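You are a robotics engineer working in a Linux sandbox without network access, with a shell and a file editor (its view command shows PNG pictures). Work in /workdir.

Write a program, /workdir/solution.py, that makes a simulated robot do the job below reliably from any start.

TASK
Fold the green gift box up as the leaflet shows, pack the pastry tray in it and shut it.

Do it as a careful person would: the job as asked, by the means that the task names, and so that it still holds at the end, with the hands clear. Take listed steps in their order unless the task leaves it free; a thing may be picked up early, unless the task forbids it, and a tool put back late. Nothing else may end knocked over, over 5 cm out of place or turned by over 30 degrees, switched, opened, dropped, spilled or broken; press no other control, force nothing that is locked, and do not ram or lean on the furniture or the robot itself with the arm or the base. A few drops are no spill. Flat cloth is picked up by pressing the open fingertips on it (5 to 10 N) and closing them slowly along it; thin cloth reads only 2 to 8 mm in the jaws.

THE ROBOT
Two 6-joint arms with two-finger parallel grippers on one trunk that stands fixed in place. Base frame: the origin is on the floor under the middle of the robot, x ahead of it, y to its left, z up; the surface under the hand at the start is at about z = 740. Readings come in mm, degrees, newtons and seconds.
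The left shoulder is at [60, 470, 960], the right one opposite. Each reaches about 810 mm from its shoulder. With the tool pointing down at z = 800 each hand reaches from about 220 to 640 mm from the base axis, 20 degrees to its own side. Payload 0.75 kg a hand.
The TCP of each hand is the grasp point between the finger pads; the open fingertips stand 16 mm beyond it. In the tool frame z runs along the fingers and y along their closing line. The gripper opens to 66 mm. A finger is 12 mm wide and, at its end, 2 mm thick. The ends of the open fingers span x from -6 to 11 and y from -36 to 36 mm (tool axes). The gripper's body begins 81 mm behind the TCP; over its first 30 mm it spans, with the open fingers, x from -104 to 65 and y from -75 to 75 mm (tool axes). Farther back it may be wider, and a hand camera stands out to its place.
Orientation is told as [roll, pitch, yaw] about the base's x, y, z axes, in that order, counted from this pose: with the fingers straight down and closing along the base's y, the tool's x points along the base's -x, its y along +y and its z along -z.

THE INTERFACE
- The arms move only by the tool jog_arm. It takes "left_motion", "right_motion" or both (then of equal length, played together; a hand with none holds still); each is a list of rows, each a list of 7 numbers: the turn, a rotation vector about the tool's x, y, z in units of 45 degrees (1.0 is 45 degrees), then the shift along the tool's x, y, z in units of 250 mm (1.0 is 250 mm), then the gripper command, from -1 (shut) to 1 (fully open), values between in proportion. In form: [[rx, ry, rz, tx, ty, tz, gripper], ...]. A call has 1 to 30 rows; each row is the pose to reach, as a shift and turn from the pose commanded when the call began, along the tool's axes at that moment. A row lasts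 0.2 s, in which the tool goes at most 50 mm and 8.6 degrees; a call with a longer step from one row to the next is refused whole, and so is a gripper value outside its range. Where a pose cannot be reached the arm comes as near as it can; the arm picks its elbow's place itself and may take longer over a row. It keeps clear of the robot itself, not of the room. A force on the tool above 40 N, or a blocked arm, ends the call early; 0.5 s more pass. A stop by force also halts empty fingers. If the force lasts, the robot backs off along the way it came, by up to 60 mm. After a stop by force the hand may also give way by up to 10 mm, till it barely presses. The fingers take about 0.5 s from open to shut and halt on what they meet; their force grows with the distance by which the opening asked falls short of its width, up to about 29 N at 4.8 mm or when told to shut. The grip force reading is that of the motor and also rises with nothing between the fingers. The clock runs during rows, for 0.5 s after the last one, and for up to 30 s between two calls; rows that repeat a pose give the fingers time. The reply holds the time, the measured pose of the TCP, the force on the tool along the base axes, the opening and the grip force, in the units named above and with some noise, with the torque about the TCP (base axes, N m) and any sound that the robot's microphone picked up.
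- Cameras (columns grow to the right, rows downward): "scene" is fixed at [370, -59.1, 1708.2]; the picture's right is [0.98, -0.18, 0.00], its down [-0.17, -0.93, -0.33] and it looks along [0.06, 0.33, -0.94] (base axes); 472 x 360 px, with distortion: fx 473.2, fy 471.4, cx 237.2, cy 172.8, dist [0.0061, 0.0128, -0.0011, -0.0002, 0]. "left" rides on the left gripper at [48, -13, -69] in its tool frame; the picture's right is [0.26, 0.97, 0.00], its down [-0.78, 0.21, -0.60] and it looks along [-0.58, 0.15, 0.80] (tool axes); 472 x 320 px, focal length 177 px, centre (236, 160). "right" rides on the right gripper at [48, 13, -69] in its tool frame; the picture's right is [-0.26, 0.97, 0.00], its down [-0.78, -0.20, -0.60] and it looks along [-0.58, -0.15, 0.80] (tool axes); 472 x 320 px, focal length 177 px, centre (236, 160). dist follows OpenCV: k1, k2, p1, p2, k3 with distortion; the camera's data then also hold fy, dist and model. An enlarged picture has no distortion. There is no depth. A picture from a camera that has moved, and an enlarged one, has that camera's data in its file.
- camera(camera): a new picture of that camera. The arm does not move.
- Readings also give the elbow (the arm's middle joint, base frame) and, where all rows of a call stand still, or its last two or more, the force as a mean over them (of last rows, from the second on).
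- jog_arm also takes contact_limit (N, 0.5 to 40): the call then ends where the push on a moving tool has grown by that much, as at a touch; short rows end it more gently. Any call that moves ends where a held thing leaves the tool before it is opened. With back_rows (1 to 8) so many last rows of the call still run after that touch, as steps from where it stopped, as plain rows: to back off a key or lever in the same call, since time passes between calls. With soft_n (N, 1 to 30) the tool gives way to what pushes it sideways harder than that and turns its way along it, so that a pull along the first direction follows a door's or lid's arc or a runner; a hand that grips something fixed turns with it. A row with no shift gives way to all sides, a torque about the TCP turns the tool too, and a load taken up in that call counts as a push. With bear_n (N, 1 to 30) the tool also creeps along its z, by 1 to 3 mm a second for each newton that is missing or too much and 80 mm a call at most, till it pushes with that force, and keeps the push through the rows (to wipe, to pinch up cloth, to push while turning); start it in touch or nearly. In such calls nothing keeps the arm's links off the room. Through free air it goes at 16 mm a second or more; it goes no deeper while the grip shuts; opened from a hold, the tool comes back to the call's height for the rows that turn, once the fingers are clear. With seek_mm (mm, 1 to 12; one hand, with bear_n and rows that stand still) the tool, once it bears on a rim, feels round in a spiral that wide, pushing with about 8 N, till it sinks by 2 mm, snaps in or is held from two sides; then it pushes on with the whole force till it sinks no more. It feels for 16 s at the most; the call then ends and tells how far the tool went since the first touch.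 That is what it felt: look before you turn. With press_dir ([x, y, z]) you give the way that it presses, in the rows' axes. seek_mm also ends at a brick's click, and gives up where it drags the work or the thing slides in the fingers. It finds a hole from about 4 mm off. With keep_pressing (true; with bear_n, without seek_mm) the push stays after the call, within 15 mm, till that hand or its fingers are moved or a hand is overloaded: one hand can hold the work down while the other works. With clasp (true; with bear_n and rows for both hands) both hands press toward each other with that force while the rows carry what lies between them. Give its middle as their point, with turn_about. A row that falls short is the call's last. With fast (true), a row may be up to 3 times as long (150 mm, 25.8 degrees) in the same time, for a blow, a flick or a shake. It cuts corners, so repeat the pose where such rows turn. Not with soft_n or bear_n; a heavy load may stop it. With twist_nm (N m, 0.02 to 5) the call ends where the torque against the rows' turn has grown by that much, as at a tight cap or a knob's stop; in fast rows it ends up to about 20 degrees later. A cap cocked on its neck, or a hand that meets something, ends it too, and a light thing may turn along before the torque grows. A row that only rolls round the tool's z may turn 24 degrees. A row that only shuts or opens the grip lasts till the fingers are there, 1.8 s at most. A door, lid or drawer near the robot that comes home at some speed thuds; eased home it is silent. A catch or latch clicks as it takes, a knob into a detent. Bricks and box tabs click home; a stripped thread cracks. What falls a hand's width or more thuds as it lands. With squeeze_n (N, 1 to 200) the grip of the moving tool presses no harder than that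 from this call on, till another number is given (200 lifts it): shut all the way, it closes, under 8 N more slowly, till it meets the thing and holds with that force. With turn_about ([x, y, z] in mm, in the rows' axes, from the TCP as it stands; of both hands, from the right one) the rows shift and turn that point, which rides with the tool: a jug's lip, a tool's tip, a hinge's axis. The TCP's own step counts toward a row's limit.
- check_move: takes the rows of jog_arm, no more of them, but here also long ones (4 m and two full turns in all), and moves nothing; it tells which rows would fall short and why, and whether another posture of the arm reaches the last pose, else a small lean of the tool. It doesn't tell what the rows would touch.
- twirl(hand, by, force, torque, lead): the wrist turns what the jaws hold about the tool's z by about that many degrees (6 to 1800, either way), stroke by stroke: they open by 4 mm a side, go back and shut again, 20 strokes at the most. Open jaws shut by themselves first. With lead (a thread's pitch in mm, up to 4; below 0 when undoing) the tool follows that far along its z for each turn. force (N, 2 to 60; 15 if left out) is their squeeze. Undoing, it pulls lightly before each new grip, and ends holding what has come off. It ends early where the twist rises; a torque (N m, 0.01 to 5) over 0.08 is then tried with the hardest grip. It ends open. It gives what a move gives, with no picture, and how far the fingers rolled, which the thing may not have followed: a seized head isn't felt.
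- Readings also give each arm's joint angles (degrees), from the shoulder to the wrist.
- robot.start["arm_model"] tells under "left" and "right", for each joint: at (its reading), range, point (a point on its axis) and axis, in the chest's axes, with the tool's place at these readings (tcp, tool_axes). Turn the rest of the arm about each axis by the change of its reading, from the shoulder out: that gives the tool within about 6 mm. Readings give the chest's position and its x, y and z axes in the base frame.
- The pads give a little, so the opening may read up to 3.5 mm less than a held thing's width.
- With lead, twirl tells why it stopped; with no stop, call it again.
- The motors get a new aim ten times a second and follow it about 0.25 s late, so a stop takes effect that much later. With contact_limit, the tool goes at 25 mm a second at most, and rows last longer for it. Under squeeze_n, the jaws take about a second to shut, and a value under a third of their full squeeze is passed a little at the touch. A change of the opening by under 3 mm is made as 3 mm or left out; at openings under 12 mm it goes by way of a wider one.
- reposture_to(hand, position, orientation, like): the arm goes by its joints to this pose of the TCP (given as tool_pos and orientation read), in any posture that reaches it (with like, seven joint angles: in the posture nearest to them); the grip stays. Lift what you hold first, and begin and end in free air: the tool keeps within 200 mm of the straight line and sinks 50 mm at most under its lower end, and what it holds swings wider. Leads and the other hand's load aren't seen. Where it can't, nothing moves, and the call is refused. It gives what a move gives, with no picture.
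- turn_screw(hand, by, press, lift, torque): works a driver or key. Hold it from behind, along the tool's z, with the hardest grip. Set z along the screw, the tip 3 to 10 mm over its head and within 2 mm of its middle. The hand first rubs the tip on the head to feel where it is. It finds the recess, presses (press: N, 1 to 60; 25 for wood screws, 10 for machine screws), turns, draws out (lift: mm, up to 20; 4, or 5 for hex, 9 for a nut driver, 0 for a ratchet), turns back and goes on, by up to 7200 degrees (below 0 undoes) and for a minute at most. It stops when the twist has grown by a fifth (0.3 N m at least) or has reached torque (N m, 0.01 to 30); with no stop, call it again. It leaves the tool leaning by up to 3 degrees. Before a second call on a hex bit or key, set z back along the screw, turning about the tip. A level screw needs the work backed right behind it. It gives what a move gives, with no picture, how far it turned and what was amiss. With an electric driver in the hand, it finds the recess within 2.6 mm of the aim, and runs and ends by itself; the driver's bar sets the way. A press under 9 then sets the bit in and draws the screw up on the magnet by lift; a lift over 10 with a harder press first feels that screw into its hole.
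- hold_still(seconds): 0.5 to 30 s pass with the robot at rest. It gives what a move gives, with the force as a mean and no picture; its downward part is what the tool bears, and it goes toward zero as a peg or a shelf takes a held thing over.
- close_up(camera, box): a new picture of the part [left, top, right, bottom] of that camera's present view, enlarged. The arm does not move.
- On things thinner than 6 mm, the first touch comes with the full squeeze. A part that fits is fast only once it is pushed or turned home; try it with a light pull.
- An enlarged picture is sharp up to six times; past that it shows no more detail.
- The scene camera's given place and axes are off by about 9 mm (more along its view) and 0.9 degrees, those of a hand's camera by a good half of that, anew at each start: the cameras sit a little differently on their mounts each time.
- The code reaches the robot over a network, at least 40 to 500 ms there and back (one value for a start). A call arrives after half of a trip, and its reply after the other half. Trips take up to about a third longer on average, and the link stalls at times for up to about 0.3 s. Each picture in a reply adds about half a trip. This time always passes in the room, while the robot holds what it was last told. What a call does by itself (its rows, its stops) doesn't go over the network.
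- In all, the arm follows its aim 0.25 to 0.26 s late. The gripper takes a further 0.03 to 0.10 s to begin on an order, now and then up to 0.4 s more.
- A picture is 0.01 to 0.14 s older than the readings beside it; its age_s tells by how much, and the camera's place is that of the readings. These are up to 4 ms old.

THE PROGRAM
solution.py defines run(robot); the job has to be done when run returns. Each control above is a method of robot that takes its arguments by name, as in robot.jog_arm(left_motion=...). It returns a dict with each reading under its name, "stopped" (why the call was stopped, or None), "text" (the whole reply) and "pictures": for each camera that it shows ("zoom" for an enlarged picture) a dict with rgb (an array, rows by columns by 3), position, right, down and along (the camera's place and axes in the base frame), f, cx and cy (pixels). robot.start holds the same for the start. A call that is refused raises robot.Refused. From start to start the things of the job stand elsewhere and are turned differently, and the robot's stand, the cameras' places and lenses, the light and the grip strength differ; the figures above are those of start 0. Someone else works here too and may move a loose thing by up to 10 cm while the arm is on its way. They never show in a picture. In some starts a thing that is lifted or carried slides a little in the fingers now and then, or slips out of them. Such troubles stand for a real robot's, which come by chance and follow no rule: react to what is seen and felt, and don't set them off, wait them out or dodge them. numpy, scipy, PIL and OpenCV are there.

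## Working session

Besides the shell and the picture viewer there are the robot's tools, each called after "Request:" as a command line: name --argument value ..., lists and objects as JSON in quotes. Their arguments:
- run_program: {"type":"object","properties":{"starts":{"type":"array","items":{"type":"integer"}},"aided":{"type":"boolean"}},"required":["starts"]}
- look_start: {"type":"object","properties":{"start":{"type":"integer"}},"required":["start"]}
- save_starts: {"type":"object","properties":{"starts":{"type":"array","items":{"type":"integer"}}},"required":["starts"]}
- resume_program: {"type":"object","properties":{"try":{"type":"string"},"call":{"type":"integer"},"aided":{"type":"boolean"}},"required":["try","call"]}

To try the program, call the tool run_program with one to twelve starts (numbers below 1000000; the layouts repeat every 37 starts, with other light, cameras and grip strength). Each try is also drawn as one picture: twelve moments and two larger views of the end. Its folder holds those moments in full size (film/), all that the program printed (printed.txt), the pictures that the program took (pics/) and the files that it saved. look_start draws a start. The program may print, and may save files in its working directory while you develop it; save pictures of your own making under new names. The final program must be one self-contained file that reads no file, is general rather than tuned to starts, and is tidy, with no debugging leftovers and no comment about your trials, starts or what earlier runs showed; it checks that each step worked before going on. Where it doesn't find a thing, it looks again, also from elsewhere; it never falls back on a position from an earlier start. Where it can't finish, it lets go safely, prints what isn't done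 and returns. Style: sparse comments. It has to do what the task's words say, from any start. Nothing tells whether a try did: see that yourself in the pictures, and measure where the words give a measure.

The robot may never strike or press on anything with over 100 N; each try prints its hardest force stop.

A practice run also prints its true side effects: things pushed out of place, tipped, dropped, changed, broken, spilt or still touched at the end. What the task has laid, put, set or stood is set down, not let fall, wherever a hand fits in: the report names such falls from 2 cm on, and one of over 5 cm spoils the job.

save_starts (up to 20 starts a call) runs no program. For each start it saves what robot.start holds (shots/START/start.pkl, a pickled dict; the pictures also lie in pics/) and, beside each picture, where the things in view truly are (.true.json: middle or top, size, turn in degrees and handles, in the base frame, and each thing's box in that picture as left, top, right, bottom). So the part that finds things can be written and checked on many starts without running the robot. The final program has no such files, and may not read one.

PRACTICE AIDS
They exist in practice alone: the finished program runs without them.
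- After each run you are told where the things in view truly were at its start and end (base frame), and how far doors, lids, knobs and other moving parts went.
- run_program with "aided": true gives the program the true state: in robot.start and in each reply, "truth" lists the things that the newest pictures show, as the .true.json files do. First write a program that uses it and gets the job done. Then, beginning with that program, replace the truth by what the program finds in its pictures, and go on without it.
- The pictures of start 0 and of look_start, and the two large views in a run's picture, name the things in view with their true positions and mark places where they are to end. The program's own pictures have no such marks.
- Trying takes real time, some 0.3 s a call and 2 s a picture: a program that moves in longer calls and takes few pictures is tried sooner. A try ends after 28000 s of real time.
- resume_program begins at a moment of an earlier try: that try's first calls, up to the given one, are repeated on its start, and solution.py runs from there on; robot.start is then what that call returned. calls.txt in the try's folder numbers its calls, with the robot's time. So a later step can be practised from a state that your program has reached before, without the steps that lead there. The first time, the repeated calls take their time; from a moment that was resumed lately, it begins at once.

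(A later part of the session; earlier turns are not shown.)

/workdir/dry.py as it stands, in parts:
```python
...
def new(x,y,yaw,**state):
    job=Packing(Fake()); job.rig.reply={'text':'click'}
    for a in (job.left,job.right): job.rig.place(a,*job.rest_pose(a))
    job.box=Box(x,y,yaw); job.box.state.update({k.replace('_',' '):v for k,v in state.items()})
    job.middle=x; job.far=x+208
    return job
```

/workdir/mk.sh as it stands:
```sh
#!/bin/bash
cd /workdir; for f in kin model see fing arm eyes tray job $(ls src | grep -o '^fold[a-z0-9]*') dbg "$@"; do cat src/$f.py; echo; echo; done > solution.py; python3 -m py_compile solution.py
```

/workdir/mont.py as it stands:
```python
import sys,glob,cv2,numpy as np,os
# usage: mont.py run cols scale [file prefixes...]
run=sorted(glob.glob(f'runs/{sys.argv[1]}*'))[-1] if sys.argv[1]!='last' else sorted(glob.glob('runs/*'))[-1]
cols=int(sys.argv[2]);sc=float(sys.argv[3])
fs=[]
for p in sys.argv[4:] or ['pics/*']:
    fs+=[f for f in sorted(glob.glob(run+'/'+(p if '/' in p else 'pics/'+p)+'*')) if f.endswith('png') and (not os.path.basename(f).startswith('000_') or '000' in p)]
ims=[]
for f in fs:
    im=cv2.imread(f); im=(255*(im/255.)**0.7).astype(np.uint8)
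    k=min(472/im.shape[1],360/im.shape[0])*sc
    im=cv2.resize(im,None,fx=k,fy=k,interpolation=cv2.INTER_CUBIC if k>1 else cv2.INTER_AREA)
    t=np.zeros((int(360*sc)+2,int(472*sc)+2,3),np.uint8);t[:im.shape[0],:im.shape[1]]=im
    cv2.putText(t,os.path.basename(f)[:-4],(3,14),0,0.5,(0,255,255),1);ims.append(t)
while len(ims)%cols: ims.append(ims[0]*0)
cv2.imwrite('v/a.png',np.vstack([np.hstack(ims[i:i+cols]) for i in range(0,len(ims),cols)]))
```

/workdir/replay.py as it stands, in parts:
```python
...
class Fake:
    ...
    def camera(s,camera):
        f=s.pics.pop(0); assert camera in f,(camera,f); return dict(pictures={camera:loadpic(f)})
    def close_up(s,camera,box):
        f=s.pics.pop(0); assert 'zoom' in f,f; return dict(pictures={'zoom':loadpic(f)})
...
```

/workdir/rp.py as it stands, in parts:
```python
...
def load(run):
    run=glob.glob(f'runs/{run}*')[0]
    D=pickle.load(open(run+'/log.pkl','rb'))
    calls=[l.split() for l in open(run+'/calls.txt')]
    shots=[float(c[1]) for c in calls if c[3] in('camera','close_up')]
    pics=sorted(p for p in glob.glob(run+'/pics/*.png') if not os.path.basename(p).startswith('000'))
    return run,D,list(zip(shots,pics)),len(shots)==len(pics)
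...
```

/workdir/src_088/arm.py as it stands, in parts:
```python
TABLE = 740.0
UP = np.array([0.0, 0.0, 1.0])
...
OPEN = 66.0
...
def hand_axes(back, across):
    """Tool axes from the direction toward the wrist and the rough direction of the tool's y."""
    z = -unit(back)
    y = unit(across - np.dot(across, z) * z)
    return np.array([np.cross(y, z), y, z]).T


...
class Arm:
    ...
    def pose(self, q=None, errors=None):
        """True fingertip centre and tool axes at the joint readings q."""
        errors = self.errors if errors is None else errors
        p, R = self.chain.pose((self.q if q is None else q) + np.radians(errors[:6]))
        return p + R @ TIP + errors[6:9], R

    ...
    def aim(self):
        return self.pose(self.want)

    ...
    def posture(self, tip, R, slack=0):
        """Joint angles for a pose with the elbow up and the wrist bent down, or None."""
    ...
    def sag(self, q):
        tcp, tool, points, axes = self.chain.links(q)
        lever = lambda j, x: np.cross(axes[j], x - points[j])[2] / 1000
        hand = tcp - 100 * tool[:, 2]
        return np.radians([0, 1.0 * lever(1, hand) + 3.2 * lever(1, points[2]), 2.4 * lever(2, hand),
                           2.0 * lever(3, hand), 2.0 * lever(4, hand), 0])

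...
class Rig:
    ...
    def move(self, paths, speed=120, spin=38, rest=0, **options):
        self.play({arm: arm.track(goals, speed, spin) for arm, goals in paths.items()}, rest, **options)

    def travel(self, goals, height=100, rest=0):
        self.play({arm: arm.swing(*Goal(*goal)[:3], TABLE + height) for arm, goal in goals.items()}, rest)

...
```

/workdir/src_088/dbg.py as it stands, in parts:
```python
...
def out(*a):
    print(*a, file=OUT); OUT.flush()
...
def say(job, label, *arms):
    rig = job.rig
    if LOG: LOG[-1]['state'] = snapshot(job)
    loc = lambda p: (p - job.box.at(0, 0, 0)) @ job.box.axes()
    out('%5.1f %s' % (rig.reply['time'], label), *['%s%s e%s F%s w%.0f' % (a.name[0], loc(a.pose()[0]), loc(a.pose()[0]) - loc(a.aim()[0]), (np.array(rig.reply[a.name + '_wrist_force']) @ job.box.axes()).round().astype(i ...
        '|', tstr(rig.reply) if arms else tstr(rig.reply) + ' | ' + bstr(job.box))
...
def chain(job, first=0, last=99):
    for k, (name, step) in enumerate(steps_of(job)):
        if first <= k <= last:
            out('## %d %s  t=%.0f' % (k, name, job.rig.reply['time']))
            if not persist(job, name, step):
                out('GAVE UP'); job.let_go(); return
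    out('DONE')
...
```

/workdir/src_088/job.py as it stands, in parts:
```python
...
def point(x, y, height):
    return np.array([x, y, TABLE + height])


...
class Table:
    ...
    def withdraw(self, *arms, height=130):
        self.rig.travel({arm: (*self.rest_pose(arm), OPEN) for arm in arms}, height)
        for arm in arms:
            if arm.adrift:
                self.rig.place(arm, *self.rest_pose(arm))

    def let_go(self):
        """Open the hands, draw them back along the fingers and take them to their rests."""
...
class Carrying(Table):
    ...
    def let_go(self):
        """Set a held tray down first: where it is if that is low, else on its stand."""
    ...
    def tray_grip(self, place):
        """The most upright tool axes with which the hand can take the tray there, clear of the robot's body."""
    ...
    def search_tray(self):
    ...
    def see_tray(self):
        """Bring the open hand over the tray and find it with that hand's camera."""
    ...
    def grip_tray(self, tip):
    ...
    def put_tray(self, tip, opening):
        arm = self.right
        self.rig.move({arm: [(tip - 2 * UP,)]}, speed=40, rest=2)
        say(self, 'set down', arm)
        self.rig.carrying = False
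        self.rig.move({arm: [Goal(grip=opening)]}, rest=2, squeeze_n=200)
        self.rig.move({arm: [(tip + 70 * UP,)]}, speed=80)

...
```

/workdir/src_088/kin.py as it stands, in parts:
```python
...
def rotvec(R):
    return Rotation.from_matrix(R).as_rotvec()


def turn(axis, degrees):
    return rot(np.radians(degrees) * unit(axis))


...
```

```bash
cd /workdir && cat runs/089_start12002/log.txt | cut -c1-220; cat > an6.py <<'E'
import sys,pickle,glob,numpy as np
np.set_printoptions(precision=1,suppress=True,linewidth=200)
run=sorted(glob.glob(f'runs/{sys.argv[1]}*'))[-1]; D=pickle.load(open(run+'/log.pkl','rb'))
t0,t1=map(float,sys.argv[2:4])
for l in D['log']:
    r=l['r']
    if t0<=r['time']<=t1:
        T={t['name'].replace('green gift box ',''):t for t in r.get('truth') or []}
        b=T.get('pastry tray')
        s='%.1f '%r['time']+('tray %s y%.1f t%.1f'%(np.array(b['centre']),b['yaw'],b['tilt']) if b else '')
        s+=' R%s o%s w%.1f g%.1f F%s'%(np.array(r['right_tool_pos']),np.array(r['right_orientation']),r['right_gripper_width'],r['right_grasp_force'],np.array(r['right_wrist_force']))
        print(s, (r['stopped'] or '')[:20], [x for x in r['text'].split('\n') if 'heard' in x])
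E
python3 an6.py 089 15 95; python3 - <<'E'
import pickle,glob
D=pickle.load(open('runs/089_start12002/log.pkl','rb'))
for t in D['log'][-5]['r'].get('truth') or []:
    if 'tray' in t['name']: print(t)
E
```

```text
## 0 find the box  t=0
  3.9 located | box 362,-15,741 y-31 t0 tray 243,-284,754 y-112 t0  | est 353.5,-18.7 y-31.0 
  7.9 survey | box 362,-15,741 y-31 t0 tray 243,-284,754 y-112 t0  | est 358.7,-17.3 y-30.8 
     n 4 4 misfit 1.093909324157272
 12.3 survey | box 362,-15,741 y-31 t0 tray 243,-284,754 y-112 t0  | est 360.8,-16.5 y-31.4 
     n 7 8 misfit 1.5129617933101291
## 1 clear the tray away  t=12
   tray [ 243. -286.  252.] 0.5240327
   tray [ 239. -283.  249.] 0.6724433
   tray [ 239. -284.  249.] 0.65238535
 24.1 at tray r[  35.5 -294.5   14.3] e[ 0.4 -2.7 -0.8] F[1 1 3] w66 | box 362,-15,741 y-31 t0 tray 243,-284,754 y-112 t0 
 26.5 gripped r[  34.8 -295.7   14. ] e[-0.3 -3.9 -1.1] F[ 0 -2  3] w59 | box 362,-15,741 y-31 t0 tray 243,-284,754 y-111 t0 
   !! stopped in row 2 (right hand): the held thing left the tool; the commanded pose is now the []
  ** FAILED stopped in row 2 (right hand): the held thing left the tool; the commanded pose is now the measured one
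 39.2 located | box 362,-15,741 y-31 t0 tray 232,-281,754 y-111 t0  | est 360.3,-16.7 y-31.4 
   tray [ 234. -284.  252.] 0.4966575
   tray [ 230. -281.  252.] 0.61063874
   tray [ 231. -282.  252.] 0.5733659
 47.5 at tray r[  26.6 -294.1   16. ] e[ 0.1  0.  -0.3] F[1 0 3] w66 | box 362,-15,741 y-31 t0 tray 232,-281,754 y-111 t0 
 49.7 gripped r[  25.5 -295.7   15. ] e[-1.  -1.5 -1.3] F[1 1 4] w59 | box 362,-15,741 y-31 t0 tray 234,-282,754 y-111 t0 
   !! stopped in row 2 (right hand): the held thing left the tool; the commanded pose is now the []
  ** FAILED stopped in row 2 (right hand): the held thing left the tool; the commanded pose is now the measured one
 62.5 located | box 362,-15,741 y-31 t0 tray 221,-279,754 y-109 t0  | est 360.3,-16.7 y-31.4 
   tray [ 225. -281.  254.] 0.45261538
   tray [ 222. -278.  254.] 0.5881816
   tray [ 222. -279.  253.] 0.5219197
 70.9 at tray r[  16.9 -296.9   17.7] e[-1.4 -0.8  0.4] F[2 1 6] w66 | box 362,-15,741 y-31 t0 tray 221,-279,754 y-109 t0 
 77.5 gripped r[  13.8 -297.4   18.2] e[-4.4 -1.4  0.9] F[1 2 9] w58 | box 362,-15,741 y-31 t0 tray 221,-279,754 y-109 t0 
 83.3 set down r[ 268.3 -204.3   19.7] e[3.  0.8 3.5] F[-3 -3  3] w0 | box 362,-15,741 y-31 t0 tray 214,-277,754 y-109 t0 
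DONE
17.0 tray [ 243. -284.  754.] y-112.0 t0.0 R[ 341.2 -426.5  985.7] o[-0.4 -2.9  2.8] w65.9 g0.0 F[ 0.9  0.6 -4.3]  []
20.4 tray [ 243. -284.  754.] y-112.0 t0.0 R[ 243.6 -297.4  872. ] o[12.6  2.7 74.2] w65.9 g0.1 F[1.  0.7 3.3]  []
22.3 tray [ 243. -284.  754.] y-112.0 t0.0 R[ 255.3 -278.2  791.4] o[13.2  3.9 71. ] w65.9 g0.0 F[1.8 0.  3.2]  []
24.1 tray [ 243. -284.  754.] y-112.0 t0.0 R[ 247.1 -279.2  767.3] o[13.3  3.9 71. ] w65.9 g0.1 F[1.9 0.3 3.3]  []
26.5 tray [ 243. -284.  754.] y-111.0 t0.0 R[ 245.9 -279.8  766.9] o[13.4  4.1 71.3] w58.7 g4.7 F[-0.9 -1.4  2.6]  []
28.3 tray [ 235. -282.  754.] y-111.0 t0.0 R[ 246.4 -278.2  786.9] o[13.5  3.8 71.1] w41.3 g0.2 F[-0.1 -0.4  1.3] stopped in row 2 (ri []
30.9 tray [ 232. -281.  754.] y-111.0 t0.0 R[ 247.1 -278.8  786.7] o[13.2  3.9 71.2] w65.9 g0.1 F[ 2.1  0.1 -1.7]  []
32.6 tray [ 232. -281.  754.] y-111.0 t0.0 R[ 265.2 -278.1  864.3] o[13.4  4.  71.2] w65.9 g0.0 F[ 0.5  0.4 -5.2]  []
33.8 tray [ 232. -281.  754.] y-111.0 t0.0 R[ 265.4 -278.1  864.6] o[13.4  4.  71.2] w65.9 g0.0 F[-0.9  0.6 -6.1]  []
36.8 tray [ 232. -281.  754.] y-111.0 t0.0 R[ 340.8 -427.7  985.9] o[-0.4 -2.8  2.6] w65.9 g0.1 F[6.5 0.6 0.9]  []
37.6 tray [ 232. -281.  754.] y-111.0 t0.0 R[ 341.  -426.5  985.9] o[-0.1 -2.9  2.6] w65.9 g0.1 F[1.1 0.4 0.6]  []
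38.4 tray [ 232. -281.  754.] y-111.0 t0.0 R[ 341.1 -426.5  985.9] o[-0.1 -2.9  2.6] w65.9 g0.1 F[0.2 1.3 1.1]  []
39.2 tray [ 232. -281.  754.] y-111.0 t0.0 R[ 341.1 -426.5  985.8] o[-0.1 -2.9  2.6] w65.9 g0.0 F[0.4 0.5 2.1]  []
40.4 tray [ 232. -281.  754.] y-111.0 t0.0 R[ 341.1 -426.5  985.8] o[-0.1 -2.9  2.6] w65.9 g0.0 F[0.1 0.  0.3]  []
43.8 tray [ 232. -281.  754.] y-111.0 t0.0 R[ 238.1 -295.8  872.5] o[14.8  3.5 73.9] w65.9 g0.0 F[ 1.1 -0.6  2.7]  []
45.7 tray [ 232. -281.  754.] y-111.0 t0.0 R[ 249.9 -273.6  791.8] o[15.9  4.1 74. ] w65.9 g0.1 F[0.6 0.6 3.4]  []
47.5 tray [ 232. -281.  754.] y-111.0 t0.0 R[ 239.8 -274.7  768.3] o[15.9  4.  74.1] w65.9 g0.0 F[ 1.  -0.3  3.4]  []
49.7 tray [ 234. -282.  754.] y-111.0 t0.0 R[ 238.1 -275.5  767.3] o[15.9  4.  74.2] w59.1 g6.2 F[ 1.4 -0.2  3.5]  []
51.4 tray [ 226. -281.  754.] y-109.0 t0.0 R[ 238.4 -274.8  785.5] o[15.9  3.9 74.1] w42.6 g0.1 F[0.7 1.2 1.2] stopped in row 2 (ri []
54.0 tray [ 221. -279.  754.] y-109.0 t0.0 R[ 238.7 -274.8  785.4] o[15.8  3.9 74.1] w65.7 g0.0 F[-0.1  0.6 -0.5]  []
55.7 tray [ 221. -279.  754.] y-109.0 t0.0 R[ 259.6 -273.7  863. ] o[16.   4.  74.2] w65.7 g0.0 F[-1.3  0.7 -5.7]  []
56.9 tray [ 221. -279.  754.] y-109.0 t0.0 R[ 259.9 -273.9  863.4] o[15.9  3.9 74.2] w65.7 g0.1 F[ 1.   1.4 -4.7]  []
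60.1 tray [ 221. -279.  754.] y-109.0 t0.0 R[ 339.  -426.8  985.5] o[-0.5 -2.8  2.7] w65.7 g0.0 F[6.9 2.1 1.8]  []
60.9 tray [ 221. -279.  754.] y-109.0 t0.0 R[ 339. -426.  985.] o[-0.2 -2.8  2.8] w65.7 g0.1 F[-6.2 -0.1 -2.3]  []
61.7 tray [ 221. -279.  754.] y-109.0 t0.0 R[ 339.2 -426.2  985.1] o[-0.2 -2.8  2.8] w65.7 g0.0 F[-4.2  0.2 -0.4]  []
62.5 tray [ 221. -279.  754.] y-109.0 t0.0 R[ 339.2 -426.2  985.1] o[-0.2 -2.8  2.8] w65.7 g0.0 F[-3.5  0.7  0.1]  []
63.8 tray [ 221. -279.  754.] y-109.0 t0.0 R[ 339.4 -426.3  985.2] o[-0.2 -2.9  2.8] w65.7 g0.0 F[-3.7  0.1  0.2]  []
67.2 tray [ 221. -279.  754.] y-109.0 t0.0 R[ 229.7 -293.5  870.6] o[17.5  3.9 75.9] w65.7 g0.1 F[0.7 0.1 4. ]  []
69.1 tray [ 221. -279.  754.] y-109.0 t0.0 R[ 240.7 -269.1  792.6] o[18.1  3.9 76.4] w65.7 g0.1 F[1.4 0.8 3.5]  []
70.9 tray [ 221. -279.  754.] y-109.0 t0.0 R[ 230.4 -272.2  769.5] o[18.   4.  76.2] w65.7 g0.1 F[ 2.  -0.5  6.1]  []
77.5 tray [ 221. -279.  754.] y-109.0 t0.0 R[ 227.6 -271.2  769.8] o[18.5  4.  76.2] w58.2 g4.4 F[2.  1.7 8.8]  []
79.0 tray [ 215. -277.  754.] y-109.0 t0.0 R[ 228.5 -273.7  785.5] o[18.1  4.6 76.2] w42.3 g0.1 F[-0.3 -0.2 -4.9]  []
81.8 tray [ 214. -277.  754.] y-109.0 t0.0 R[ 491.1 -320.8  789.9] o[16.9  5.  92.2] w0.0 g23.2 F[-8.9 -2.   2. ]  []
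83.3 tray [ 214. -277.  754.] y-109.0 t0.0 R[ 493.4 -319.7  771.6] o[16.6  4.9 92.2] w0.0 g22.5 F[-3.8 -1.1  3.1]  []
85.9 tray [ 214. -277.  754.] y-109.0 t0.0 R[ 492.3 -320.8  769.5] o[17.1  5.1 92.4] w65.9 g0.0 F[-7.3 -3.3  1.9]  []
87.5 tray [ 214. -277.  754.] y-109.0 t0.0 R[ 491.8 -321.6  838.5] o[17.5  5.3 92.4] w65.9 g0.0 F[ 0.3  0.4 -5.2]  []
90.9 tray [ 214. -277.  754.] y-109.0 t0.0 R[ 341.5 -427.8  984.3] o[-0.3 -2.6  2.6] w65.9 g0.1 F[7.6 1.7 1. ]  []
{'name': 'pastry tray', 'centre': [214.0, -277.0, 754.0], 'size': [130.0, 55.0, 28.0], 'yaw': -109.0, 'tilt': 0, 'foot_top_z': [740.0, 768.0]}
```

```bash
cd /workdir && cat d5.py | head -60; ls shots | wc -l; ls shots/0 shots/0/pics 2>/dev/null | head -20
```

```text
from dry import *
job=new(float(sys.argv[1]),float(sys.argv[2]),float(sys.argv[3]))
for k,(name,step) in enumerate(steps_of(job)):
    if k<3 or k in (9,10): continue
    print('##',name)
    if k==7: job.box.state['back']=82
    if k==8: job.box.state['back']=88
    step()
137
shots/0:
pics
start.pkl

shots/0/pics:
000_left.json
000_left.png
000_left.true.json
000_right.json
000_right.png
000_right.true.json
000_scene.json
000_scene.png
000_scene.true.json
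```

```bash
cd /workdir && grep -h -E "at tray|gripped" runs/08[4-7]*/log.txt runs/07[0-9]*/log.txt runs/06[0-9]*/log.txt 2>/dev/null | sed -E 's/ (LFe|LBe|RFe|RBe|lid|tuck|L[tio]|R[tio]|F|B)=-?[0-9]+//g' | grep gripped | cut -c1-170 | head -70
```

```text
 27.5 gripped r[ 189.6 -315.9   19.7] e[2.7 2.2 4.7] F[-3 -3  2] w55 | box 312,271,741 y-3 t0 tray 484,-55,754 y67 t0 
443.3 gripped r[-92.9 341.9  14.8] e[-0.1  0.4 -0.2] F[-4  1  4] w55 | box 391,7,741 y180 t0 tray 485,-333,754 y90 t0
 26.1 gripped r[-195.7 -220.8   14.8] e[-1.7 -1.1 -0.2] F[-2  0  3] w55 | box 355,25,741 y44 t0 tray 369,-269,754 y-14 t0 
403.1 gripped r[-102.8  333.1   15.4] e[-0.1  0.1  0.4] F[-2  0  4] w55 | box 377,1,741 y180 t0 tray 478,-332,754 y89 t0
 32.2 gripped r[ 161.7 -203.8   15. ] e[-0.3  0.7  0. ] F[1 3 2] w55 | box 305,100,741 y0 t0 tray 467,-104,754 y-23 t0 
475.6 gripped r[-96.6 332.6  15. ] e[ 0.3 -0.3  0. ] F[-1  0  4] w55 | box 381,0,742 y180 t0 tray 478,-333,754 y-90 t0
575.3 gripped r[ 1.4  7.1 18.6] e[-0.6  0.1  1. ] F[0 0 3] w55 | box 381,0,741 y180 t0 tray 379,-8,757 y-90 t0
 28.0 gripped r[   1.4 -378.8   15.5] e[-0.1  0.8  0.5] F[-6  0  3] w55 | box 379,117,741 y20 t0 tray 512,-238,754 y4 t0 
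451.8 gripped r[-100.2  331.    16.7] e[-0.8  2.   1.7] F[-4 -2  4] w55 | box 385,1,742 y179 t0 tray 482,-327,754 y90 t0
 28.9 gripped r[-203.  -240.9   15.3] e[ 0.  -1.5  0.3] F[ 4 -1  4] w55 | box 342,78,741 y55 t0 tray 420,-227,754 y-52 t0 
445.5 gripped r[-97.5 327.9  15. ] e[-0.4  0.5  0. ] F[1 1 4] w55 | box 382,-3,741 y180 t0 tray 478,-333,754 y90 t0
 32.8 gripped r[  37.6 -292.6   14.1] e[ 0.1 -1.4 -1.3] F[2 2 3] w59 | box 362,-15,741 y-31 t0 tray 246,-285,754 y-111 t0 
506.1 gripped r[-101.1  332.4   14.4] e[-0.3 -0.  -0.6] F[0 0 2] w55 | box 384,7,742 y181 t0 tray 491,-325,754 y-91 t0
571.0 gripped r[  1.4 195.   16. ] e[-0.9 -0.2  1. ] F[1 3 4] w55 | box 384,7,742 y181 t0 tray 385,-190,754 y-89 t0
634.1 gripped r[ -0.7 193.   15.2] e[0.6 0.2 0.2] F[2 2 3] w55 | box 384,7,742 y181 t0 tray 388,-186,754 y-89 t0
 26.4 gripped r[ 121.3 -259.4   16. ] e[-0.  -0.1  1. ] F[0 2 4] w55 | box 329,72,741 y-21 t0 tray 352,-213,754 y-22 t0 
455.1 gripped r[-95.9 334.9  15.4] e[-0.5  0.6  0.4] F[0 0 3] w55 | box 387,1,742 y180 t0 tray 484,-335,754 y90 t0
 28.0 gripped r[ 246.3 -339.3   15.4] e[2.1 0.2 0.4] F[0 1 5] w55 | box 334,278,741 y-33 t0 tray 353,-138,754 y175 t0 
466.1 gripped r[-95.7 334.6  14.6] e[-0.1 -0.1 -0.4] F[-2 -1  4] w55 | box 383,0,742 y181 t0 tray 481,-334,754 y-90 t0
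 26.7 gripped r[-136.5 -210.3   14.8] e[-1.5 -0.7 -0.2] F[ 1 -1  6] w55 | box 363,20,741 y20 t0 tray 307,-222,754 y55 t0 
423.8 gripped r[-101.   332.9   15.5] e[-1.3  2.2  0.5] F[-1  0  4] w55 | box 382,5,741 y180 t0 tray 482,-327,754 y90 t0
 46.5 gripped r[ 192.  -314.1   20. ] e[2.6 3.  5. ] F[-6 -8  2] w55 | box 312,270,741 y-3 t0 tray 484,-55,754 y67 t0 
473.8 gripped r[-98.2 333.2  14.2] e[-0.7  0.6 -0.8] F[-4 -1  5] w55 | box 385,1,741 y181 t0 tray 487,-330,754 y91 t0
 33.6 gripped r[ 100.7 -286.    16.1] e[-0.2  1.7  1.1] F[ 1 -1  4] w55 | box 307,149,741 y3 t0 tray 419,-132,754 y47 t0 
509.9 gripped r[-104.7  337.4   15.9] e[0.6 0.9 0.9] F[1 1 5] w55 | box 379,6,742 y179 t0 tray 479,-330,754 y89 t0
 36.4 gripped r[-147.3 -216.    14.9] e[-3.2  0.  -0.1] F[-2 -2  3] w56 | box 321,134,741 y20 t0 tray 260,-121,754 y136 t0 
544.0 gripped r[-91.3 333.6  15.1] e[ 2.1 -0.6  0.1] F[2 0 2] w55 | box 388,-6,742 y180 t0 tray 482,-338,754 y92 t0
543.3 gripped r[ -9.1 154.2  14.5] e[-0.4 -0.6 -0.5] F[-3 -3  7] w55 | box 386,-1,742 y181 t0 tray 398,-157,754 y91 t0
 28.2 gripped r[ 189.6 -315.1   20.3] e[2.6 1.5 5.3] F[-6 -7  3] w55 | box 312,271,741 y-3 t0 tray 483,-55,754 y67 t0 
 26.7 gripped r[-195.3 -220.    14.3] e[-1.3 -0.4 -0.7] F[-2  1  3] w55 | box 355,25,741 y44 t0 tray 369,-268,754 y-14 t0 
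 72.7 gripped r[ 110.7 -268.1   15.9] e[-0.8 -2.   0.9] F[-3 -1  4] w55 | box 323,24,741 y8 t0 tray 472,-224,754 y-6 t0 
659.0 gripped r[-99.2 317.6  17.2] e[-0.1 -0.5  2.2] F[0 1 4] w55 | box 391,-6,741 y180 t0 tray 491,-325,754 y91 t0
 34.5 gripped r[ 112.5 -288.7   14.6] e[-1.2 -3.3 -0.4] F[-3 -2  3] w55 | box 316,35,741 y-5 t0 tray 404,-260,754 y-105 t0 
484.8 gripped r[-99.4 330.3  15.8] e[0.1 1.5 0.8] F[1 1 6] w55 | box 384,-1,742 y180 t0 tray 483,-329,754 y-90 t0
 38.8 gripped r[ -18.8 -304.7   14.6] e[ 0.8 -0.3 -0.4] F[4 1 4] w55 | box 338,94,741 y13 t0 tray 385,-208,754 y76 t0 
569.1 gripped r[-106.5  336.4   15.2] e[-0.2  1.4  0.2] F[1 1 4] w55 | box 380,6,741 y180 t0 tray 483,-332,754 y90 t0
 29.1 gripped r[-202.8 -243.    15.6] e[-0.2 -1.1  0.6] F[ 0 -1  4] w55 | box 342,78,741 y55 t0 tray 421,-226,754 y-52 t0 
426.3 gripped r[-99.6 336.9  16.3] e[-0.8  0.9  1.3] F[-2  0  6] w55 | box 382,0,742 y180 t0 tray 483,-334,754 y89 t0
539.4 gripped r[ 4.3 11.9 19.7] e[ 0.4 -1.2  2.1] F[-2 -2  4] w55 | box 381,-9,741 y180 t0 tray 376,-22,757 y-91 t0
 35.1 gripped r[ 115.  -288.    14.8] e[-1.1 -2.2 -0.2] F[1 0 4] w55 | box 316,35,741 y-5 t0 tray 407,-260,754 y-105 t0 
469.8 gripped r[-104.6  332.9   13.7] e[ 2.4  2.  -1.3] F[5 1 2] w55 | box 382,5,742 y180 t0 tray 485,-327,754 y-90 t0
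 31.0 gripped r[ 111.6 -265.8   13.9] e[ 0.3 -1.4 -1.1] F[-2 -1  2] w55 | box 323,24,741 y8 t0 tray 472,-223,754 y-6 t0 
453.0 gripped r[-98.6 313.4  15. ] e[-0.7 -2.1  0. ] F[-4 -2  4] w55 | box 389,-15,742 y181 t0 tray 490,-264,754 y90 t0
 26.9 gripped r[  35.3 -294.    15. ] e[-1.2 -2.1 -0.5] F[1 1 6] w59 | box 362,-15,741 y-31 t0 tray 244,-285,754 y-112 t0 
428.1 gripped r[-101.6  327.5   15.1] e[0.  0.9 0.1] F[4 2 2] w55 | box 386,2,742 y181 t0 tray 493,-324,754 y-91 t0
 31.4 gripped r[-195.7 -218.5   13.5] e[-1.1  0.1 -1.5] F[-2  0  3] w55 | box 355,25,741 y44 t0 tray 369,-268,754 y-15 t0 
437.2 gripped r[-98.8 336.8  14.4] e[-1.5 -0.1 -0.6] F[-2  0  4] w55 | box 379,5,741 y181 t0 tray 483,-330,754 y89 t0
 30.1 gripped r[ -21.  -305.7   14.4] e[-0.5 -2.  -0.6] F[0 0 3] w55 | box 338,94,741 y13 t0 tray 385,-209,754 y76 t0 
477.6 gripped r[-106.4  330.4   15.3] e[-0.9 -0.6  0.3] F[-2 -1  4] w55 | box 380,-1,742 y179 t0 tray 482,-334,754 y90 t0
 32.7 gripped r[-138.6 -214.4   14.4] e[-0.7 -3.4 -0.6] F[ 1 -1  4] w55 | box 340,36,741 y27 t0 tray 313,-217,754 y-164 t0 
470.6 gripped r[-95.5 334.5  15.6] e[-2.2  0.5  0.6] F[-3  0  3] w55 | box 384,6,742 y180 t0 tray 481,-328,754 y-91 t0
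 28.3 gripped r[  38.3 -306.1   15.5] e[-0.2 -1.2  0.5] F[-6 -4  3] w55 | box 401,152,741 y5 t0 tray 465,-149,754 y-170 t0 
433.7 gripped r[-99.4 331.1  14.9] e[-0.3  0.  -0.1] F[0 0 2] w55 | box 383,2,742 y180 t0 tray 480,-329,754 y-89 t0
 34.2 gripped r[  63.2 -391.9   14.8] e[-1.1 -2.1 -0.2] F[-2 -1  4] w55 | box 393,230,741 y0 t0 tray 455,-164,754 y-38 t0 
719.9 gripped r[-103.9  328.    15. ] e[-1.5  0.9  0. ] F[-1  0  4] w55 | box 385,-8,742 y179 t0 tray 480,-336,754 y89 t0
 38.1 gripped r[ 130.2 -238.3   15.7] e[ 0.4 -0.7  0.7] F[ 0 -2  2] w55 | box 282,145,741 y-17 t0 tray 340,-120,754 y-104 t0 
701.5 gripped r[-88.5 332.9  15.3] e[-0.2 -0.1  0.3] F[-1  1  3] w55 | box 382,-2,742 y181 t0 tray 478,-333,754 y-90 t0
 30.7 gripped r[  40.2 -242.7   17.2] e[ 1.4 -0.4  2.2] F[1 2 4] w55 | box 326,189,741 y6 t0 tray 393,-46,754 y-175 t0 
451.9 gripped r[-102.9  324.5   15. ] e[-1.2  0.3 -0. ] F[2 1 4] w55 | box 380,-7,742 y180 t0 tray 480,-332,754 y-90 t0
```

```bash
cd /workdir && cat dry.py && cat > d7.py <<'E'
from dry import *
import json,glob
job=new(360,0,90)
seen={}
for s in range(37):
    for f in glob.glob(f'shots/{s}/pics/000_scene.true.json'):
        T=json.load(open(f))
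        T=T if isinstance(T,list) else T.get('things',T)
        for t in T:
            if t['name']=='pastry tray':
                p=np.array([*t['centre'][:2],t['yaw']]); R=job.tray_grip(p)
                print(s,p,'across %.0f along %.0f'%tuple(np.degrees(np.arcsin([R[2,1],R[2,0]]))))
E
python3 d7.py
```

```text
"""Offline dry run: posture quality and hand clearances along the planned tracks."""
import pickle, numpy as np, subprocess, sys
from scipy.spatial import ConvexHull
src=''.join(open(f'src/{n}.py').read()+'\n\n' for n in 'kin model see fing arm eyes tray job'.split())
import glob
src+=''.join(open(f).read()+'\n\n' for f in sorted(glob.glob('src/fold*.py')))
G={}
exec(compile(src,'prog','exec'),G)
globals().update({k:v for k,v in G.items() if not k.startswith('__')})
np.set_printoptions(precision=1,suppress=True,linewidth=200)
def boxpts(x,y,z): return np.array([[a,b,c] for a in x for b in y for c in z],float)
FING=np.vstack([boxpts((-2.5,8.5),(0,2),(16.4,)),boxpts((-30,34),(4,26),(-50,)),boxpts((-25,25),(7,27),(-81,))])
RIGID=[boxpts((-35,35),(-75,75),(-81,-105)),boxpts((-104,-45),(-25,25),(-100,-145)),boxpts((30,65),(-35,35),(-60,-110)),boxpts((-45,45),(-42,42),(-105,-220))]
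def surf(P,n=7):
    H=ConvexHull(P); w=np.array([[i,j,n-i-j] for i in range(n+1) for j in range(n+1-i)])/n
    return np.unique(np.vstack([w@P[s] for s in H.simplices]).round(2),axis=0), H.equations
FS=[surf(FING),surf(FING*[1,-1,1])]; RS=[surf(P) for P in RIGID]
def parts(tip,R,w):
    o=tip-R@TIP; out=[]
    for (P,E),s in zip(FS+RS,[1,-1,0,0,0,0]):
        t=o+R[:,1]*s*w/2; out.append((P@R.T+t,E,R,t))
    return out
NAMES=['f+','f-','rail','cam','side','wrist']
def dist(part,pts):
    _,E,R,t=part
    return (((pts-t)@R)@E[:,:3].T+E[:,3]).max(1).min()
def hands(a,b):
    return min((max(dist(p,q[0]),dist(q,p[0])),NAMES[i]+'/'+NAMES[j]) for i,p in enumerate(a) for j,q in enumerate(b))
import cv2
def panel_points(box,step=4):
    out={}
    for name,(R,t) in box.frames().items():
        o=PANELS[name][3]; lo,hi=o.min(0),o.max(0)
        g=np.array([[u,v,0] for u in np.arange(lo[0],hi[0],step) for v in np.arange(lo[1],hi[1],step) if cv2.pointPolygonTest(o[:,:2].astype(np.float32),(float(u),float(v)),False)>=0]+list(RIM[OWNER==list(PANELS).index(name)]))
        out[name]=g@R.T+t
    return out
def to_box(a,box,skip=()):
    P=panel_points(box); r=[]
    for n,p in P.items():
        if n in skip: continue
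        d,k=min((dist(q,p)-1.3,NAMES[i]) for i,q in enumerate(a)); r.append((round(d),n,k))
    return [x for x in sorted(r)[:4] if x[0]<15]
class Fake:
    class Refused(Exception): pass
    def __init__(s,n=3): s.start=pickle.load(open(f'shots/{n}/start.pkl','rb'))
    def hold_still(s,seconds): return None
SEG=[]
def play(self,tracks,rest=0,**o):
    n=max(2,int(max(t[-1,0] for t in tracks.values())/0.2)); self.clock+=n*0.2+0.2*rest+0.65
    for k in np.linspace(0,1,n):
        for arm,t in tracks.items():
            row=np.array([np.interp(k*t[-1,0],t[:,0],c) for c in t.T]); arm.q=arm.want=row[1:7]; arm.grip=arm.width=row[7]; arm.push=row[8:]
        ps={a:parts(*a.pose(),a.width) for a in self.arms.values()}
        d=hands(*ps.values())
        for arm in tracks:
            tip,R=arm.pose(); lim=np.degrees(np.minimum(arm.q-arm.chain.range[:,0],arm.chain.range[:,1]-arm.q))
            SEG.append((arm.name[0],np.degrees(arm.q[4]),np.linalg.norm(tip-216*R[:,2]-arm.shoulder),lim.min(),d,min(p[0][:,2].min() for p in ps[arm][2:])-TABLE,int(lim.argmin())))
def place(self,arm,tip,R): arm.q=arm.want=arm.posture(tip,R); arm.adrift=False
def say(job,label,*arms):
    s='%5.1f %s'%(job.rig.clock,label)
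    for n in 'lr':
        S=[x for x in SEG if x[0]==n]
        if S: s+=' | %s q4 %.0f reach %.0f lim %.0f(j%d) low %.0f'%(n,min(x[1] for x in S),max(x[2] for x in S),*min((x[3],x[6]) for x in S),min(x[5] for x in S))
    if SEG: s+=' | hands %.0f %s'%min(x[4] for x in SEG)
    SEG.clear(); print(s)
def click(self): self._c=getattr(self,'_c',0)+1; return self._c
Rig.clicks=property(click,lambda s,v:None)
Rig.play=play; Rig.place=place; Rig.take=lambda self,r:{'text':''}; Rig.clock=0
G['say']=say; G['out']=print; G['TRACE']=lambda r:None
Table.inspect=lambda *a:None; Table.look=lambda *a,**k:None; Table.locate=lambda *a:None; Packing.tray_is_in=lambda *a:True
def new(x,y,yaw,**state):
    job=Packing(Fake()); job.rig.reply={'text':'click'}
    for a in (job.left,job.right): job.rig.place(a,*job.rest_pose(a))
    job.box=Box(x,y,yaw); job.box.state.update({k.replace('_',' '):v for k,v in state.items()})
    job.middle=x; job.far=x+208
    return job
0 [ 541.  -13. -152.] across 6 along -23
1 [ 415. -128.   23.] across 0 along 0
2 [ 494. -111. -156.] across 0 along 0
3 [ 406. -260. -105.] across 0 along 0
4 [525. -12.  36.] across 3 along -20
5 [ 472. -222.   -6.] across 0 along 0
6 [ 325. -267.   63.] across 0 along 0
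7 [412. -41. 122.] across 0 along 0
8 [430. -82. 155.] across 0 along 0
9 [ 486.  -86. -147.] across 0 along 0
10 [ 324. -139. -107.] across 0 along 0
11 [ 467. -104.  -23.] across 0 along 0
12 [ 512. -239.    4.] across 0 along 0
13 [ 420. -227.  -52.] across 0 along 0
14 [ 243. -284. -112.] across 14 along 6
15 [ 352. -213.  -22.] across 0 along 0
16 [ 353. -138.  175.] across 0 along 0
17 [ 307. -222.   55.] across 0 along 0
18 [484. -54.  67.] across -2 along -4
19 [ 421. -134.   47.] across 0 along 0
20 [ 259. -122.  137.] across -7 along 8
21 [ 369. -268.  -15.] across 0 along 0
22 [ 588. -165.   53.] across -3 along -7
23 [ 408.  -86. -151.] across 0 along 0
24 [ 241. -246.    7.] across 2 along 16
25 [ 386. -208.   76.] across 0 along 0
26 [ 312. -214. -165.] across 0 along 0
27 [ 465. -148. -170.] across 0 along 0
28 [ 509. -134.  -32.] across 0 along 0
29 [ 456. -162.  -38.] across 0 along 0
30 [ 306. -162. -125.] across 0 along 0
31 [ 340. -120. -104.] across 0 along 0
32 [ 355.  -94. -111.] across 0 along 0
33 [ 393.  -46. -175.] across 0 along 0
34 [ 426.  -73. -142.] across 0 along 0
35 [ 467. -248.   74.] across 0 along 0
36 [ 406. -191. -135.] across 0 along 0
```

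```bash
cd /workdir && cat > src/e2.py <<'E'
def script(job):
    job.retries = 0
    chain(job, 0, 0)
    arm = job.right
    job.withdraw(job.left, arm); job.search_tray(); job.see_tray()
    for x in 243, 230, 215:
        for lean in 0, 0.1, 0.2, 0.3, 0.45:
            res = []
            for h in 4, 8, 12, 16, 20:
                R = hand_axes(UP + lean * X, np.sign(arm.aim()[1][:, 1] @ turn(UP, job.tray[2]) @ Y) * turn(UP, job.tray[2]) @ Y)
                q = arm.posture(point(x, job.tray[1], h), R)
                if q is None: res.append('--'); continue
                p, A = arm.chain.pose(q + arm.sag(q)); p0, R0 = arm.cmd
                row = np.r_[rotvec(R0.T @ A) / (np.pi / 4), R0.T @ (p - p0) / 250, 1].tolist()
                t = job.robot.check_move(right_motion=[row])['text']
                if x == 243 and lean == 0 and h in (4, 20): out(t[:500])
                m = re.search(r'(\d+(\.\d+)?) mm', t)
                res.append(m[1] if m and 'short' in t else 'ok')
            out(x, lean, res)
    for k in range(3):
        tip, R = arm.aim()
        job.rig.travel({arm: (point(300, -330, 50), hand_axes(UP + 0.2 * X, -X if R[0, 1] < 0 else X) if k == 0 else hand_axes(UP + 0.4 * X, -Y), OPEN)}, 100, 2) if k == 0 else None
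    job.robot.camera(camera='right')
    job.robot.close_up(camera='scene', box=[215, 215, 285, 295])
E
./mk.sh e2
```

```text
(no output)
```

Request:
run_program --starts '[12002]' --aided true

```text
start 12002: the program ran to its end; ended at 27 s after 97 calls; force stops 0; side effects: none; picture: runs/090_start12002/film.png
truly, at the start (base frame, mm): green gift box middle [362.0, -15.0, 741.0], turned -121.0 degrees; pastry tray middle [243.0, -284.0, 754.0], turned -112.0 degrees; green gift box inside top [365.0, -17.0, 743.0], turned -121.0 degrees; green gift box left front ear middle [350.0, 117.0, 741.0], turned to -0.0 degrees (shut 90.0, open 0.0); green gift box front wall middle [294.0, 26.0, 741.0], turned to 0.0 degrees (shut 90.0, open 0.0); green gift box left outer wall middle [421.0, 85.0, 741.0], turned to -0.0 degrees (shut 90.0, open 0.0); green gift box left wall top middle [437.0, 111.0, 741.0], turned to -0.0 degrees (shut 90.0, open 0.0); green gift box left inner wall middle [452.0, 137.0, 741.0], turned to -0.0 degrees (shut 90.0, open 0.0); green gift box left back ear middle [483.0, 37.0, 741.0], turned to 0.0 degrees (shut 90.0, open 0.0); green gift box back wall middle [429.0, -55.0, 741.0], turned to -0.0 degrees (shut 90.0, open 0.0); green gift box right front ear middle [240.0, -67.0, 741.0], turned to -0.0 degrees (shut 90.0, open 0.0); green gift box right outer wall middle [302.0, -114.0, 741.0], turned to -0.0 degrees (shut 90.0, open 0.0); green gift box right back ear middle [373.0, -147.0, 741.0], turned to 0.0 degrees (shut 90.0, open 0.0); green gift box right wall top middle [286.0, -141.0, 741.0], turned to -0.0 degrees (shut 90.0, open 0.0); green gift box left lid wing middle [546.0, -12.0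, 741.0], turned to 0.0 degrees (shut 90.0, open 0.0); green gift box lid middle [496.0, -95.0, 741.0], turned to -0.0 degrees (shut 90.0, open 0.0)
truly, at the end (base frame, mm): green gift box middle [362.0, -15.0, 741.0], turned -121.0 degrees; pastry tray middle [243.0, -284.0, 754.0], turned -112.0 degrees; green gift box inside top [365.0, -17.0, 743.0], turned -121.0 degrees; green gift box right inner wall middle [271.0, -167.0, 741.0], turned to -0.0 degrees (shut 90.0, open 0.0); green gift box right wall top middle [286.0, -141.0, 741.0], turned to -0.0 degrees (shut 90.0, open 0.0); green gift box right back ear middle [373.0, -147.0, 741.0], turned to 0.0 degrees (shut 90.0, open 0.0); green gift box right lid wing middle [446.0, -179.0, 741.0], turned to 0.0 degrees (shut 90.0, open 0.0); green gift box right outer wall middle [302.0, -114.0, 741.0], turned to -0.0 degrees (shut 90.0, open 0.0); green gift box right front ear middle [240.0, -67.0, 741.0], turned to -0.0 degrees (shut 90.0, open 0.0); green gift box back wall middle [429.0, -55.0, 741.0], turned to -0.0 degrees (shut 90.0, open 0.0); green gift box lid middle [496.0, -95.0, 741.0], turned to -0.0 degrees (shut 90.0, open 0.0); green gift box tuck flap middle [559.0, -133.0, 741.0], turned to -0.0 degrees (shut 90.0, open 0.0); green gift box front wall middle [294.0, 26.0, 741.0], turned to 0.0 degrees (shut 90.0, open 0.0); green gift box left lid wing middle [546.0, -12.0, 741.0], turned to 0.0 degrees (shut 90.0, open 0.0); green gift box left front ear middle [350.0, 117.0, 741.0], turned to -0.0 degrees (shut 90.0, open 0.0); green gift box left inner wall middle [452.0, 137.0, 741.0], turned to -0.0 degrees (shut 90.0, open 0.0)
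truly, parts that move: green gift box left front ear turns from 90 (shut) to 0 (open) degrees: -0 at the start, -0 to -0 on the way, -0 at the end; green gift box front wall turns from 90 (shut) to 0 (open) degrees: 0 at the start, 0 to 0 on the way, 0 at the end; green gift box left outer wall turns from 90 (shut) to 0 (open) degrees: -0 at the start, -0 to -0 on the way, -0 at the end; green gift box left wall top turns from 90 (shut) to 0 (open) degrees: -0 at the start, -0 to -0 on the way, -0 at the end; green gift box left inner wall turns from 90 (shut) to 0 (open) degrees: -0 at the start, -0 to -0 on the way, -0 at the end; green gift box left back ear turns from 90 (shut) to 0 (open) degrees: 0 at the start, 0 to 0 on the way, 0 at the end; green gift box back wall turns from 90 (shut) to 0 (open) degrees: -0 at the start, -0 to -0 on the way, -0 at the end; green gift box right front ear turns from 90 (shut) to 0 (open) degrees: -0 at the start, -0 to -0 on the way, -0 at the end
```

```bash
cd /workdir && cat runs/090*/log.txt | cut -c1-500; ls runs/090*/pics | tail -6
```

```text
## 0 find the box  t=0
  3.9 located | box 362,-15,741 y-31 t0 tray 243,-284,754 y-112 t0  | est 353.5,-18.7 y-31.0 
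  7.9 survey | box 362,-15,741 y-31 t0 tray 243,-284,754 y-112 t0  | est 358.9,-17.4 y-30.8 
     n 4 4 misfit 1.0966880219765451
 12.2 survey | box 362,-15,741 y-31 t0 tray 243,-284,754 y-112 t0  | est 360.8,-16.7 y-31.4 
     n 7 8 misfit 1.536652932013077
DONE
   tray [ 243. -287.  252.] 0.52212155
   tray [ 240. -284.  251.] 0.6638038
right hand would fall short: row 1 (row 1: the arm would meet the robot's body; short by 3.0 mm and 0.0 degrees; no clear posture reaches the last pose from here; it does with the tool turned by [-14.0, 4.0, -1.0] degrees about the base axes)
every row is in reach
243 0 ['3.0', 'ok', 'ok', 'ok', 'ok']
243 0.1 ['ok', 'ok', 'ok', 'ok', 'ok']
243 0.2 ['ok', 'ok', 'ok', 'ok', 'ok']
243 0.3 ['ok', 'ok', 'ok', 'ok', 'ok']
243 0.45 ['ok', 'ok', 'ok', 'ok', 'ok']
230 0 ['33.0', '30.0', '28.0', '24.0', '21.0']
230 0.1 ['16.0', '14.0', '12.0', '10.0', '9.0']
230 0.2 ['ok', 'ok', 'ok', 'ok', 'ok']
230 0.3 ['ok', 'ok', 'ok', 'ok', 'ok']
230 0.45 ['ok', 'ok', 'ok', 'ok', 'ok']
215 0 ['49.0', '46.0', '43.0', '40.0', '37.0']
215 0.1 ['42.0', '40.0', '37.0', '35.0', '31.0']
215 0.2 ['34.0', '31.0', '29.0', '26.0', '23.0']
215 0.3 ['17.0', '16.0', '14.0', '10.0', '8.0']
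215 0.45 ['ok', 'ok', 'ok', 'ok', 'ok']
020_right.json
020_right.png
098_right.json
098_right.png
099_zoom.json
099_zoom.png
```

```bash
cd /workdir && python3 mont.py 090 2 1.3 098 099
```

```text
(no output)
```

View /workdir/v/a.png

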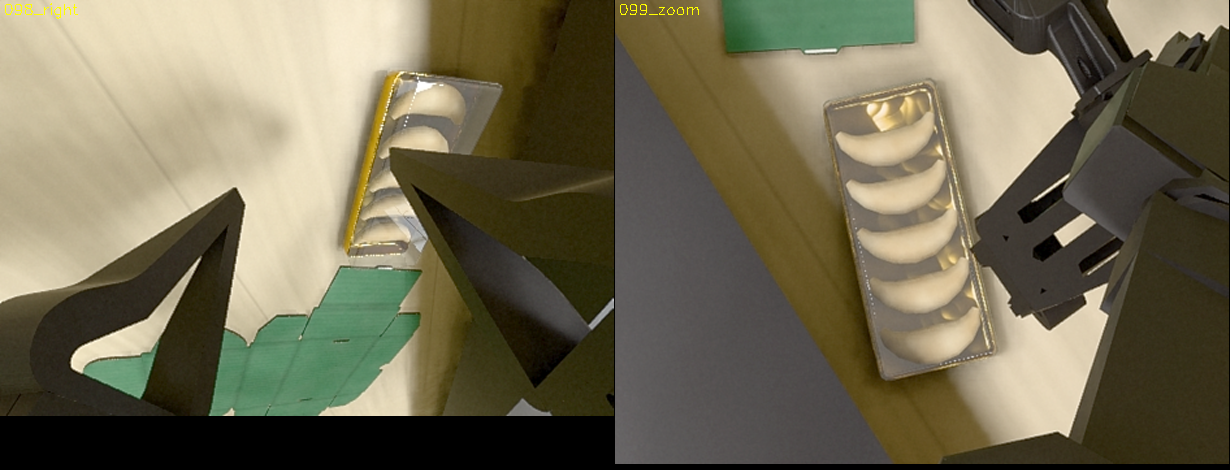

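```bash
cd /workdir && cat > src/e2.py <<'E'
def script(job):
    job.retries = 0
    chain(job, 0, 0)
    arm = job.right
    job.withdraw(job.left, arm); job.search_tray()
    for deep, speed, shift in (1, 10, 0), (1, 10, 0), (0, 10, 0), (1, 50, 0), (1, 10, -10), (1, 10, -8), (1, 10, 0), (1, 20, 0), (0, 10, 0), (1, 50, 0):
      try:
        job.see_tray()
        R = job.tray_grip(job.tray); s = abs(R[2, 1])
        tip = point(*job.tray[:2], max(15 - 27 * s, 2 + 33 * s) if deep else max(15, 8 + 27 * s))
        out('== deep', deep, 'speed', speed, 'lean %.0f h %.1f' % (np.degrees(np.arcsin(s)), tip[2] - TABLE))
        job.rig.move({arm: [(tip - 55 * R[:, 2], R), (tip - 26 * R[:, 2],)]}, rest=1)
        job.grip_tray(tip)
        job.rig.move({arm: [(tip + 18 * UP,)]}, speed=speed, rest=2)
        say(job, 'lifted', arm)
        job.rig.move({arm: [(tip + 18 * UP + 60 * X,), (tip + 18 * UP + shift * X,)]}, speed=120)
        say(job, 'carried', arm)
        job.put_tray(tip + shift * X, OPEN)
      except Failed as e:
        out('FAIL', str(e)[:60]); job.let_go()
E
./mk.sh e2
```

```text
(no output)
```

Request:
run_program --starts '[12002]' --aided true

```text
start 12002: the program ran to its end; ended at 205 s after 130 calls; force stops 2, the hardest at 50 N; side effects: none; picture: runs/091_start12002/film.png
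truly, at the start (base frame, mm): green gift box middle [362.0, -15.0, 741.0], turned -121.0 degrees; pastry tray middle [243.0, -284.0, 754.0], turned -112.0 degrees; green gift box inside top [365.0, -17.0, 743.0], turned -121.0 degrees; green gift box left front ear middle [350.0, 117.0, 741.0], turned to -0.0 degrees (shut 90.0, open 0.0); green gift box front wall middle [294.0, 26.0, 741.0], turned to 0.0 degrees (shut 90.0, open 0.0); green gift box left outer wall middle [421.0, 85.0, 741.0], turned to -0.0 degrees (shut 90.0, open 0.0); green gift box left wall top middle [437.0, 111.0, 741.0], turned to -0.0 degrees (shut 90.0, open 0.0); green gift box left inner wall middle [452.0, 137.0, 741.0], turned to -0.0 degrees (shut 90.0, open 0.0); green gift box left back ear middle [483.0, 37.0, 741.0], turned to 0.0 degrees (shut 90.0, open 0.0); green gift box back wall middle [429.0, -55.0, 741.0], turned to -0.0 degrees (shut 90.0, open 0.0); green gift box right front ear middle [240.0, -67.0, 741.0], turned to -0.0 degrees (shut 90.0, open 0.0); green gift box right outer wall middle [302.0, -114.0, 741.0], turned to -0.0 degrees (shut 90.0, open 0.0); green gift box right back ear middle [373.0, -147.0, 741.0], turned to 0.0 degrees (shut 90.0, open 0.0); green gift box right wall top middle [286.0, -141.0, 741.0], turned to -0.0 degrees (shut 90.0, open 0.0); green gift box left lid wing middle [546.0, -12.0, 741.0], turned to 0.0 degrees (shut 90.0, open 0.0); green gift box lid middle [496.0, -95.0, 741.0], turned to -0.0 degrees (shut 90.0, open 0.0)
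truly, at the end (base frame, mm): green gift box middle [362.0, -15.0, 741.0], turned -121.0 degrees; pastry tray middle [199.0, -276.0, 754.0], turned -105.0 degrees; green gift box inside top [365.0, -17.0, 743.0], turned -121.0 degrees; green gift box right inner wall middle [271.0, -167.0, 741.0], turned to -0.0 degrees (shut 90.0, open 0.0); green gift box right lid wing middle [446.0, -179.0, 741.0], turned to 0.0 degrees (shut 90.0, open 0.0); green gift box right back ear middle [373.0, -147.0, 741.0], turned to 0.0 degrees (shut 90.0, open 0.0); green gift box right wall top middle [286.0, -141.0, 741.0], turned to -0.0 degrees (shut 90.0, open 0.0); green gift box right outer wall middle [302.0, -114.0, 741.0], turned to -0.0 degrees (shut 90.0, open 0.0); green gift box left front ear middle [350.0, 117.0, 741.0], turned to -0.0 degrees (shut 90.0, open 0.0); green gift box left inner wall middle [452.0, 137.0, 741.0], turned to -0.0 degrees (shut 90.0, open 0.0); green gift box left wall top middle [437.0, 111.0, 741.0], turned to -0.0 degrees (shut 90.0, open 0.0); green gift box left outer wall middle [421.0, 85.0, 741.0], turned to -0.0 degrees (shut 90.0, open 0.0); green gift box lid middle [496.0, -95.0, 741.0], turned to -0.0 degrees (shut 90.0, open 0.0); green gift box tuck flap middle [559.0, -133.0, 741.0], turned to -0.0 degrees (shut 90.0, open 0.0); green gift box right front ear middle [240.0, -67.0, 741.0], turned to -0.0 degrees (shut 90.0, open 0.0); nougat tin middle [730.0, -450.0, 770.0], turned -115.0 degrees
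truly, parts that move: green gift box left front ear turns from 90 (shut) to 0 (open) degrees: -0 at the start, -0 to -0 on the way, -0 at the end; green gift box front wall turns from 90 (shut) to 0 (open) degrees: 0 at the start, 0 to 0 on the way, 0 at the end; green gift box left outer wall turns from 90 (shut) to 0 (open) degrees: -0 at the start, -0 to -0 on the way, -0 at the end; green gift box left wall top turns from 90 (shut) to 0 (open) degrees: -0 at the start, -0 to -0 on the way, -0 at the end; green gift box left inner wall turns from 90 (shut) to 0 (open) degrees: -0 at the start, -0 to -0 on the way, -0 at the end; green gift box left back ear turns from 90 (shut) to 0 (open) degrees: 0 at the start, 0 to 0 on the way, 0 at the end; green gift box back wall turns from 90 (shut) to 0 (open) degrees: -0 at the start, -0 to -0 on the way, -0 at the end; green gift box right front ear turns from 90 (shut) to 0 (open) degrees: -0 at the start, -0 to -0 on the way, -0 at the end
```

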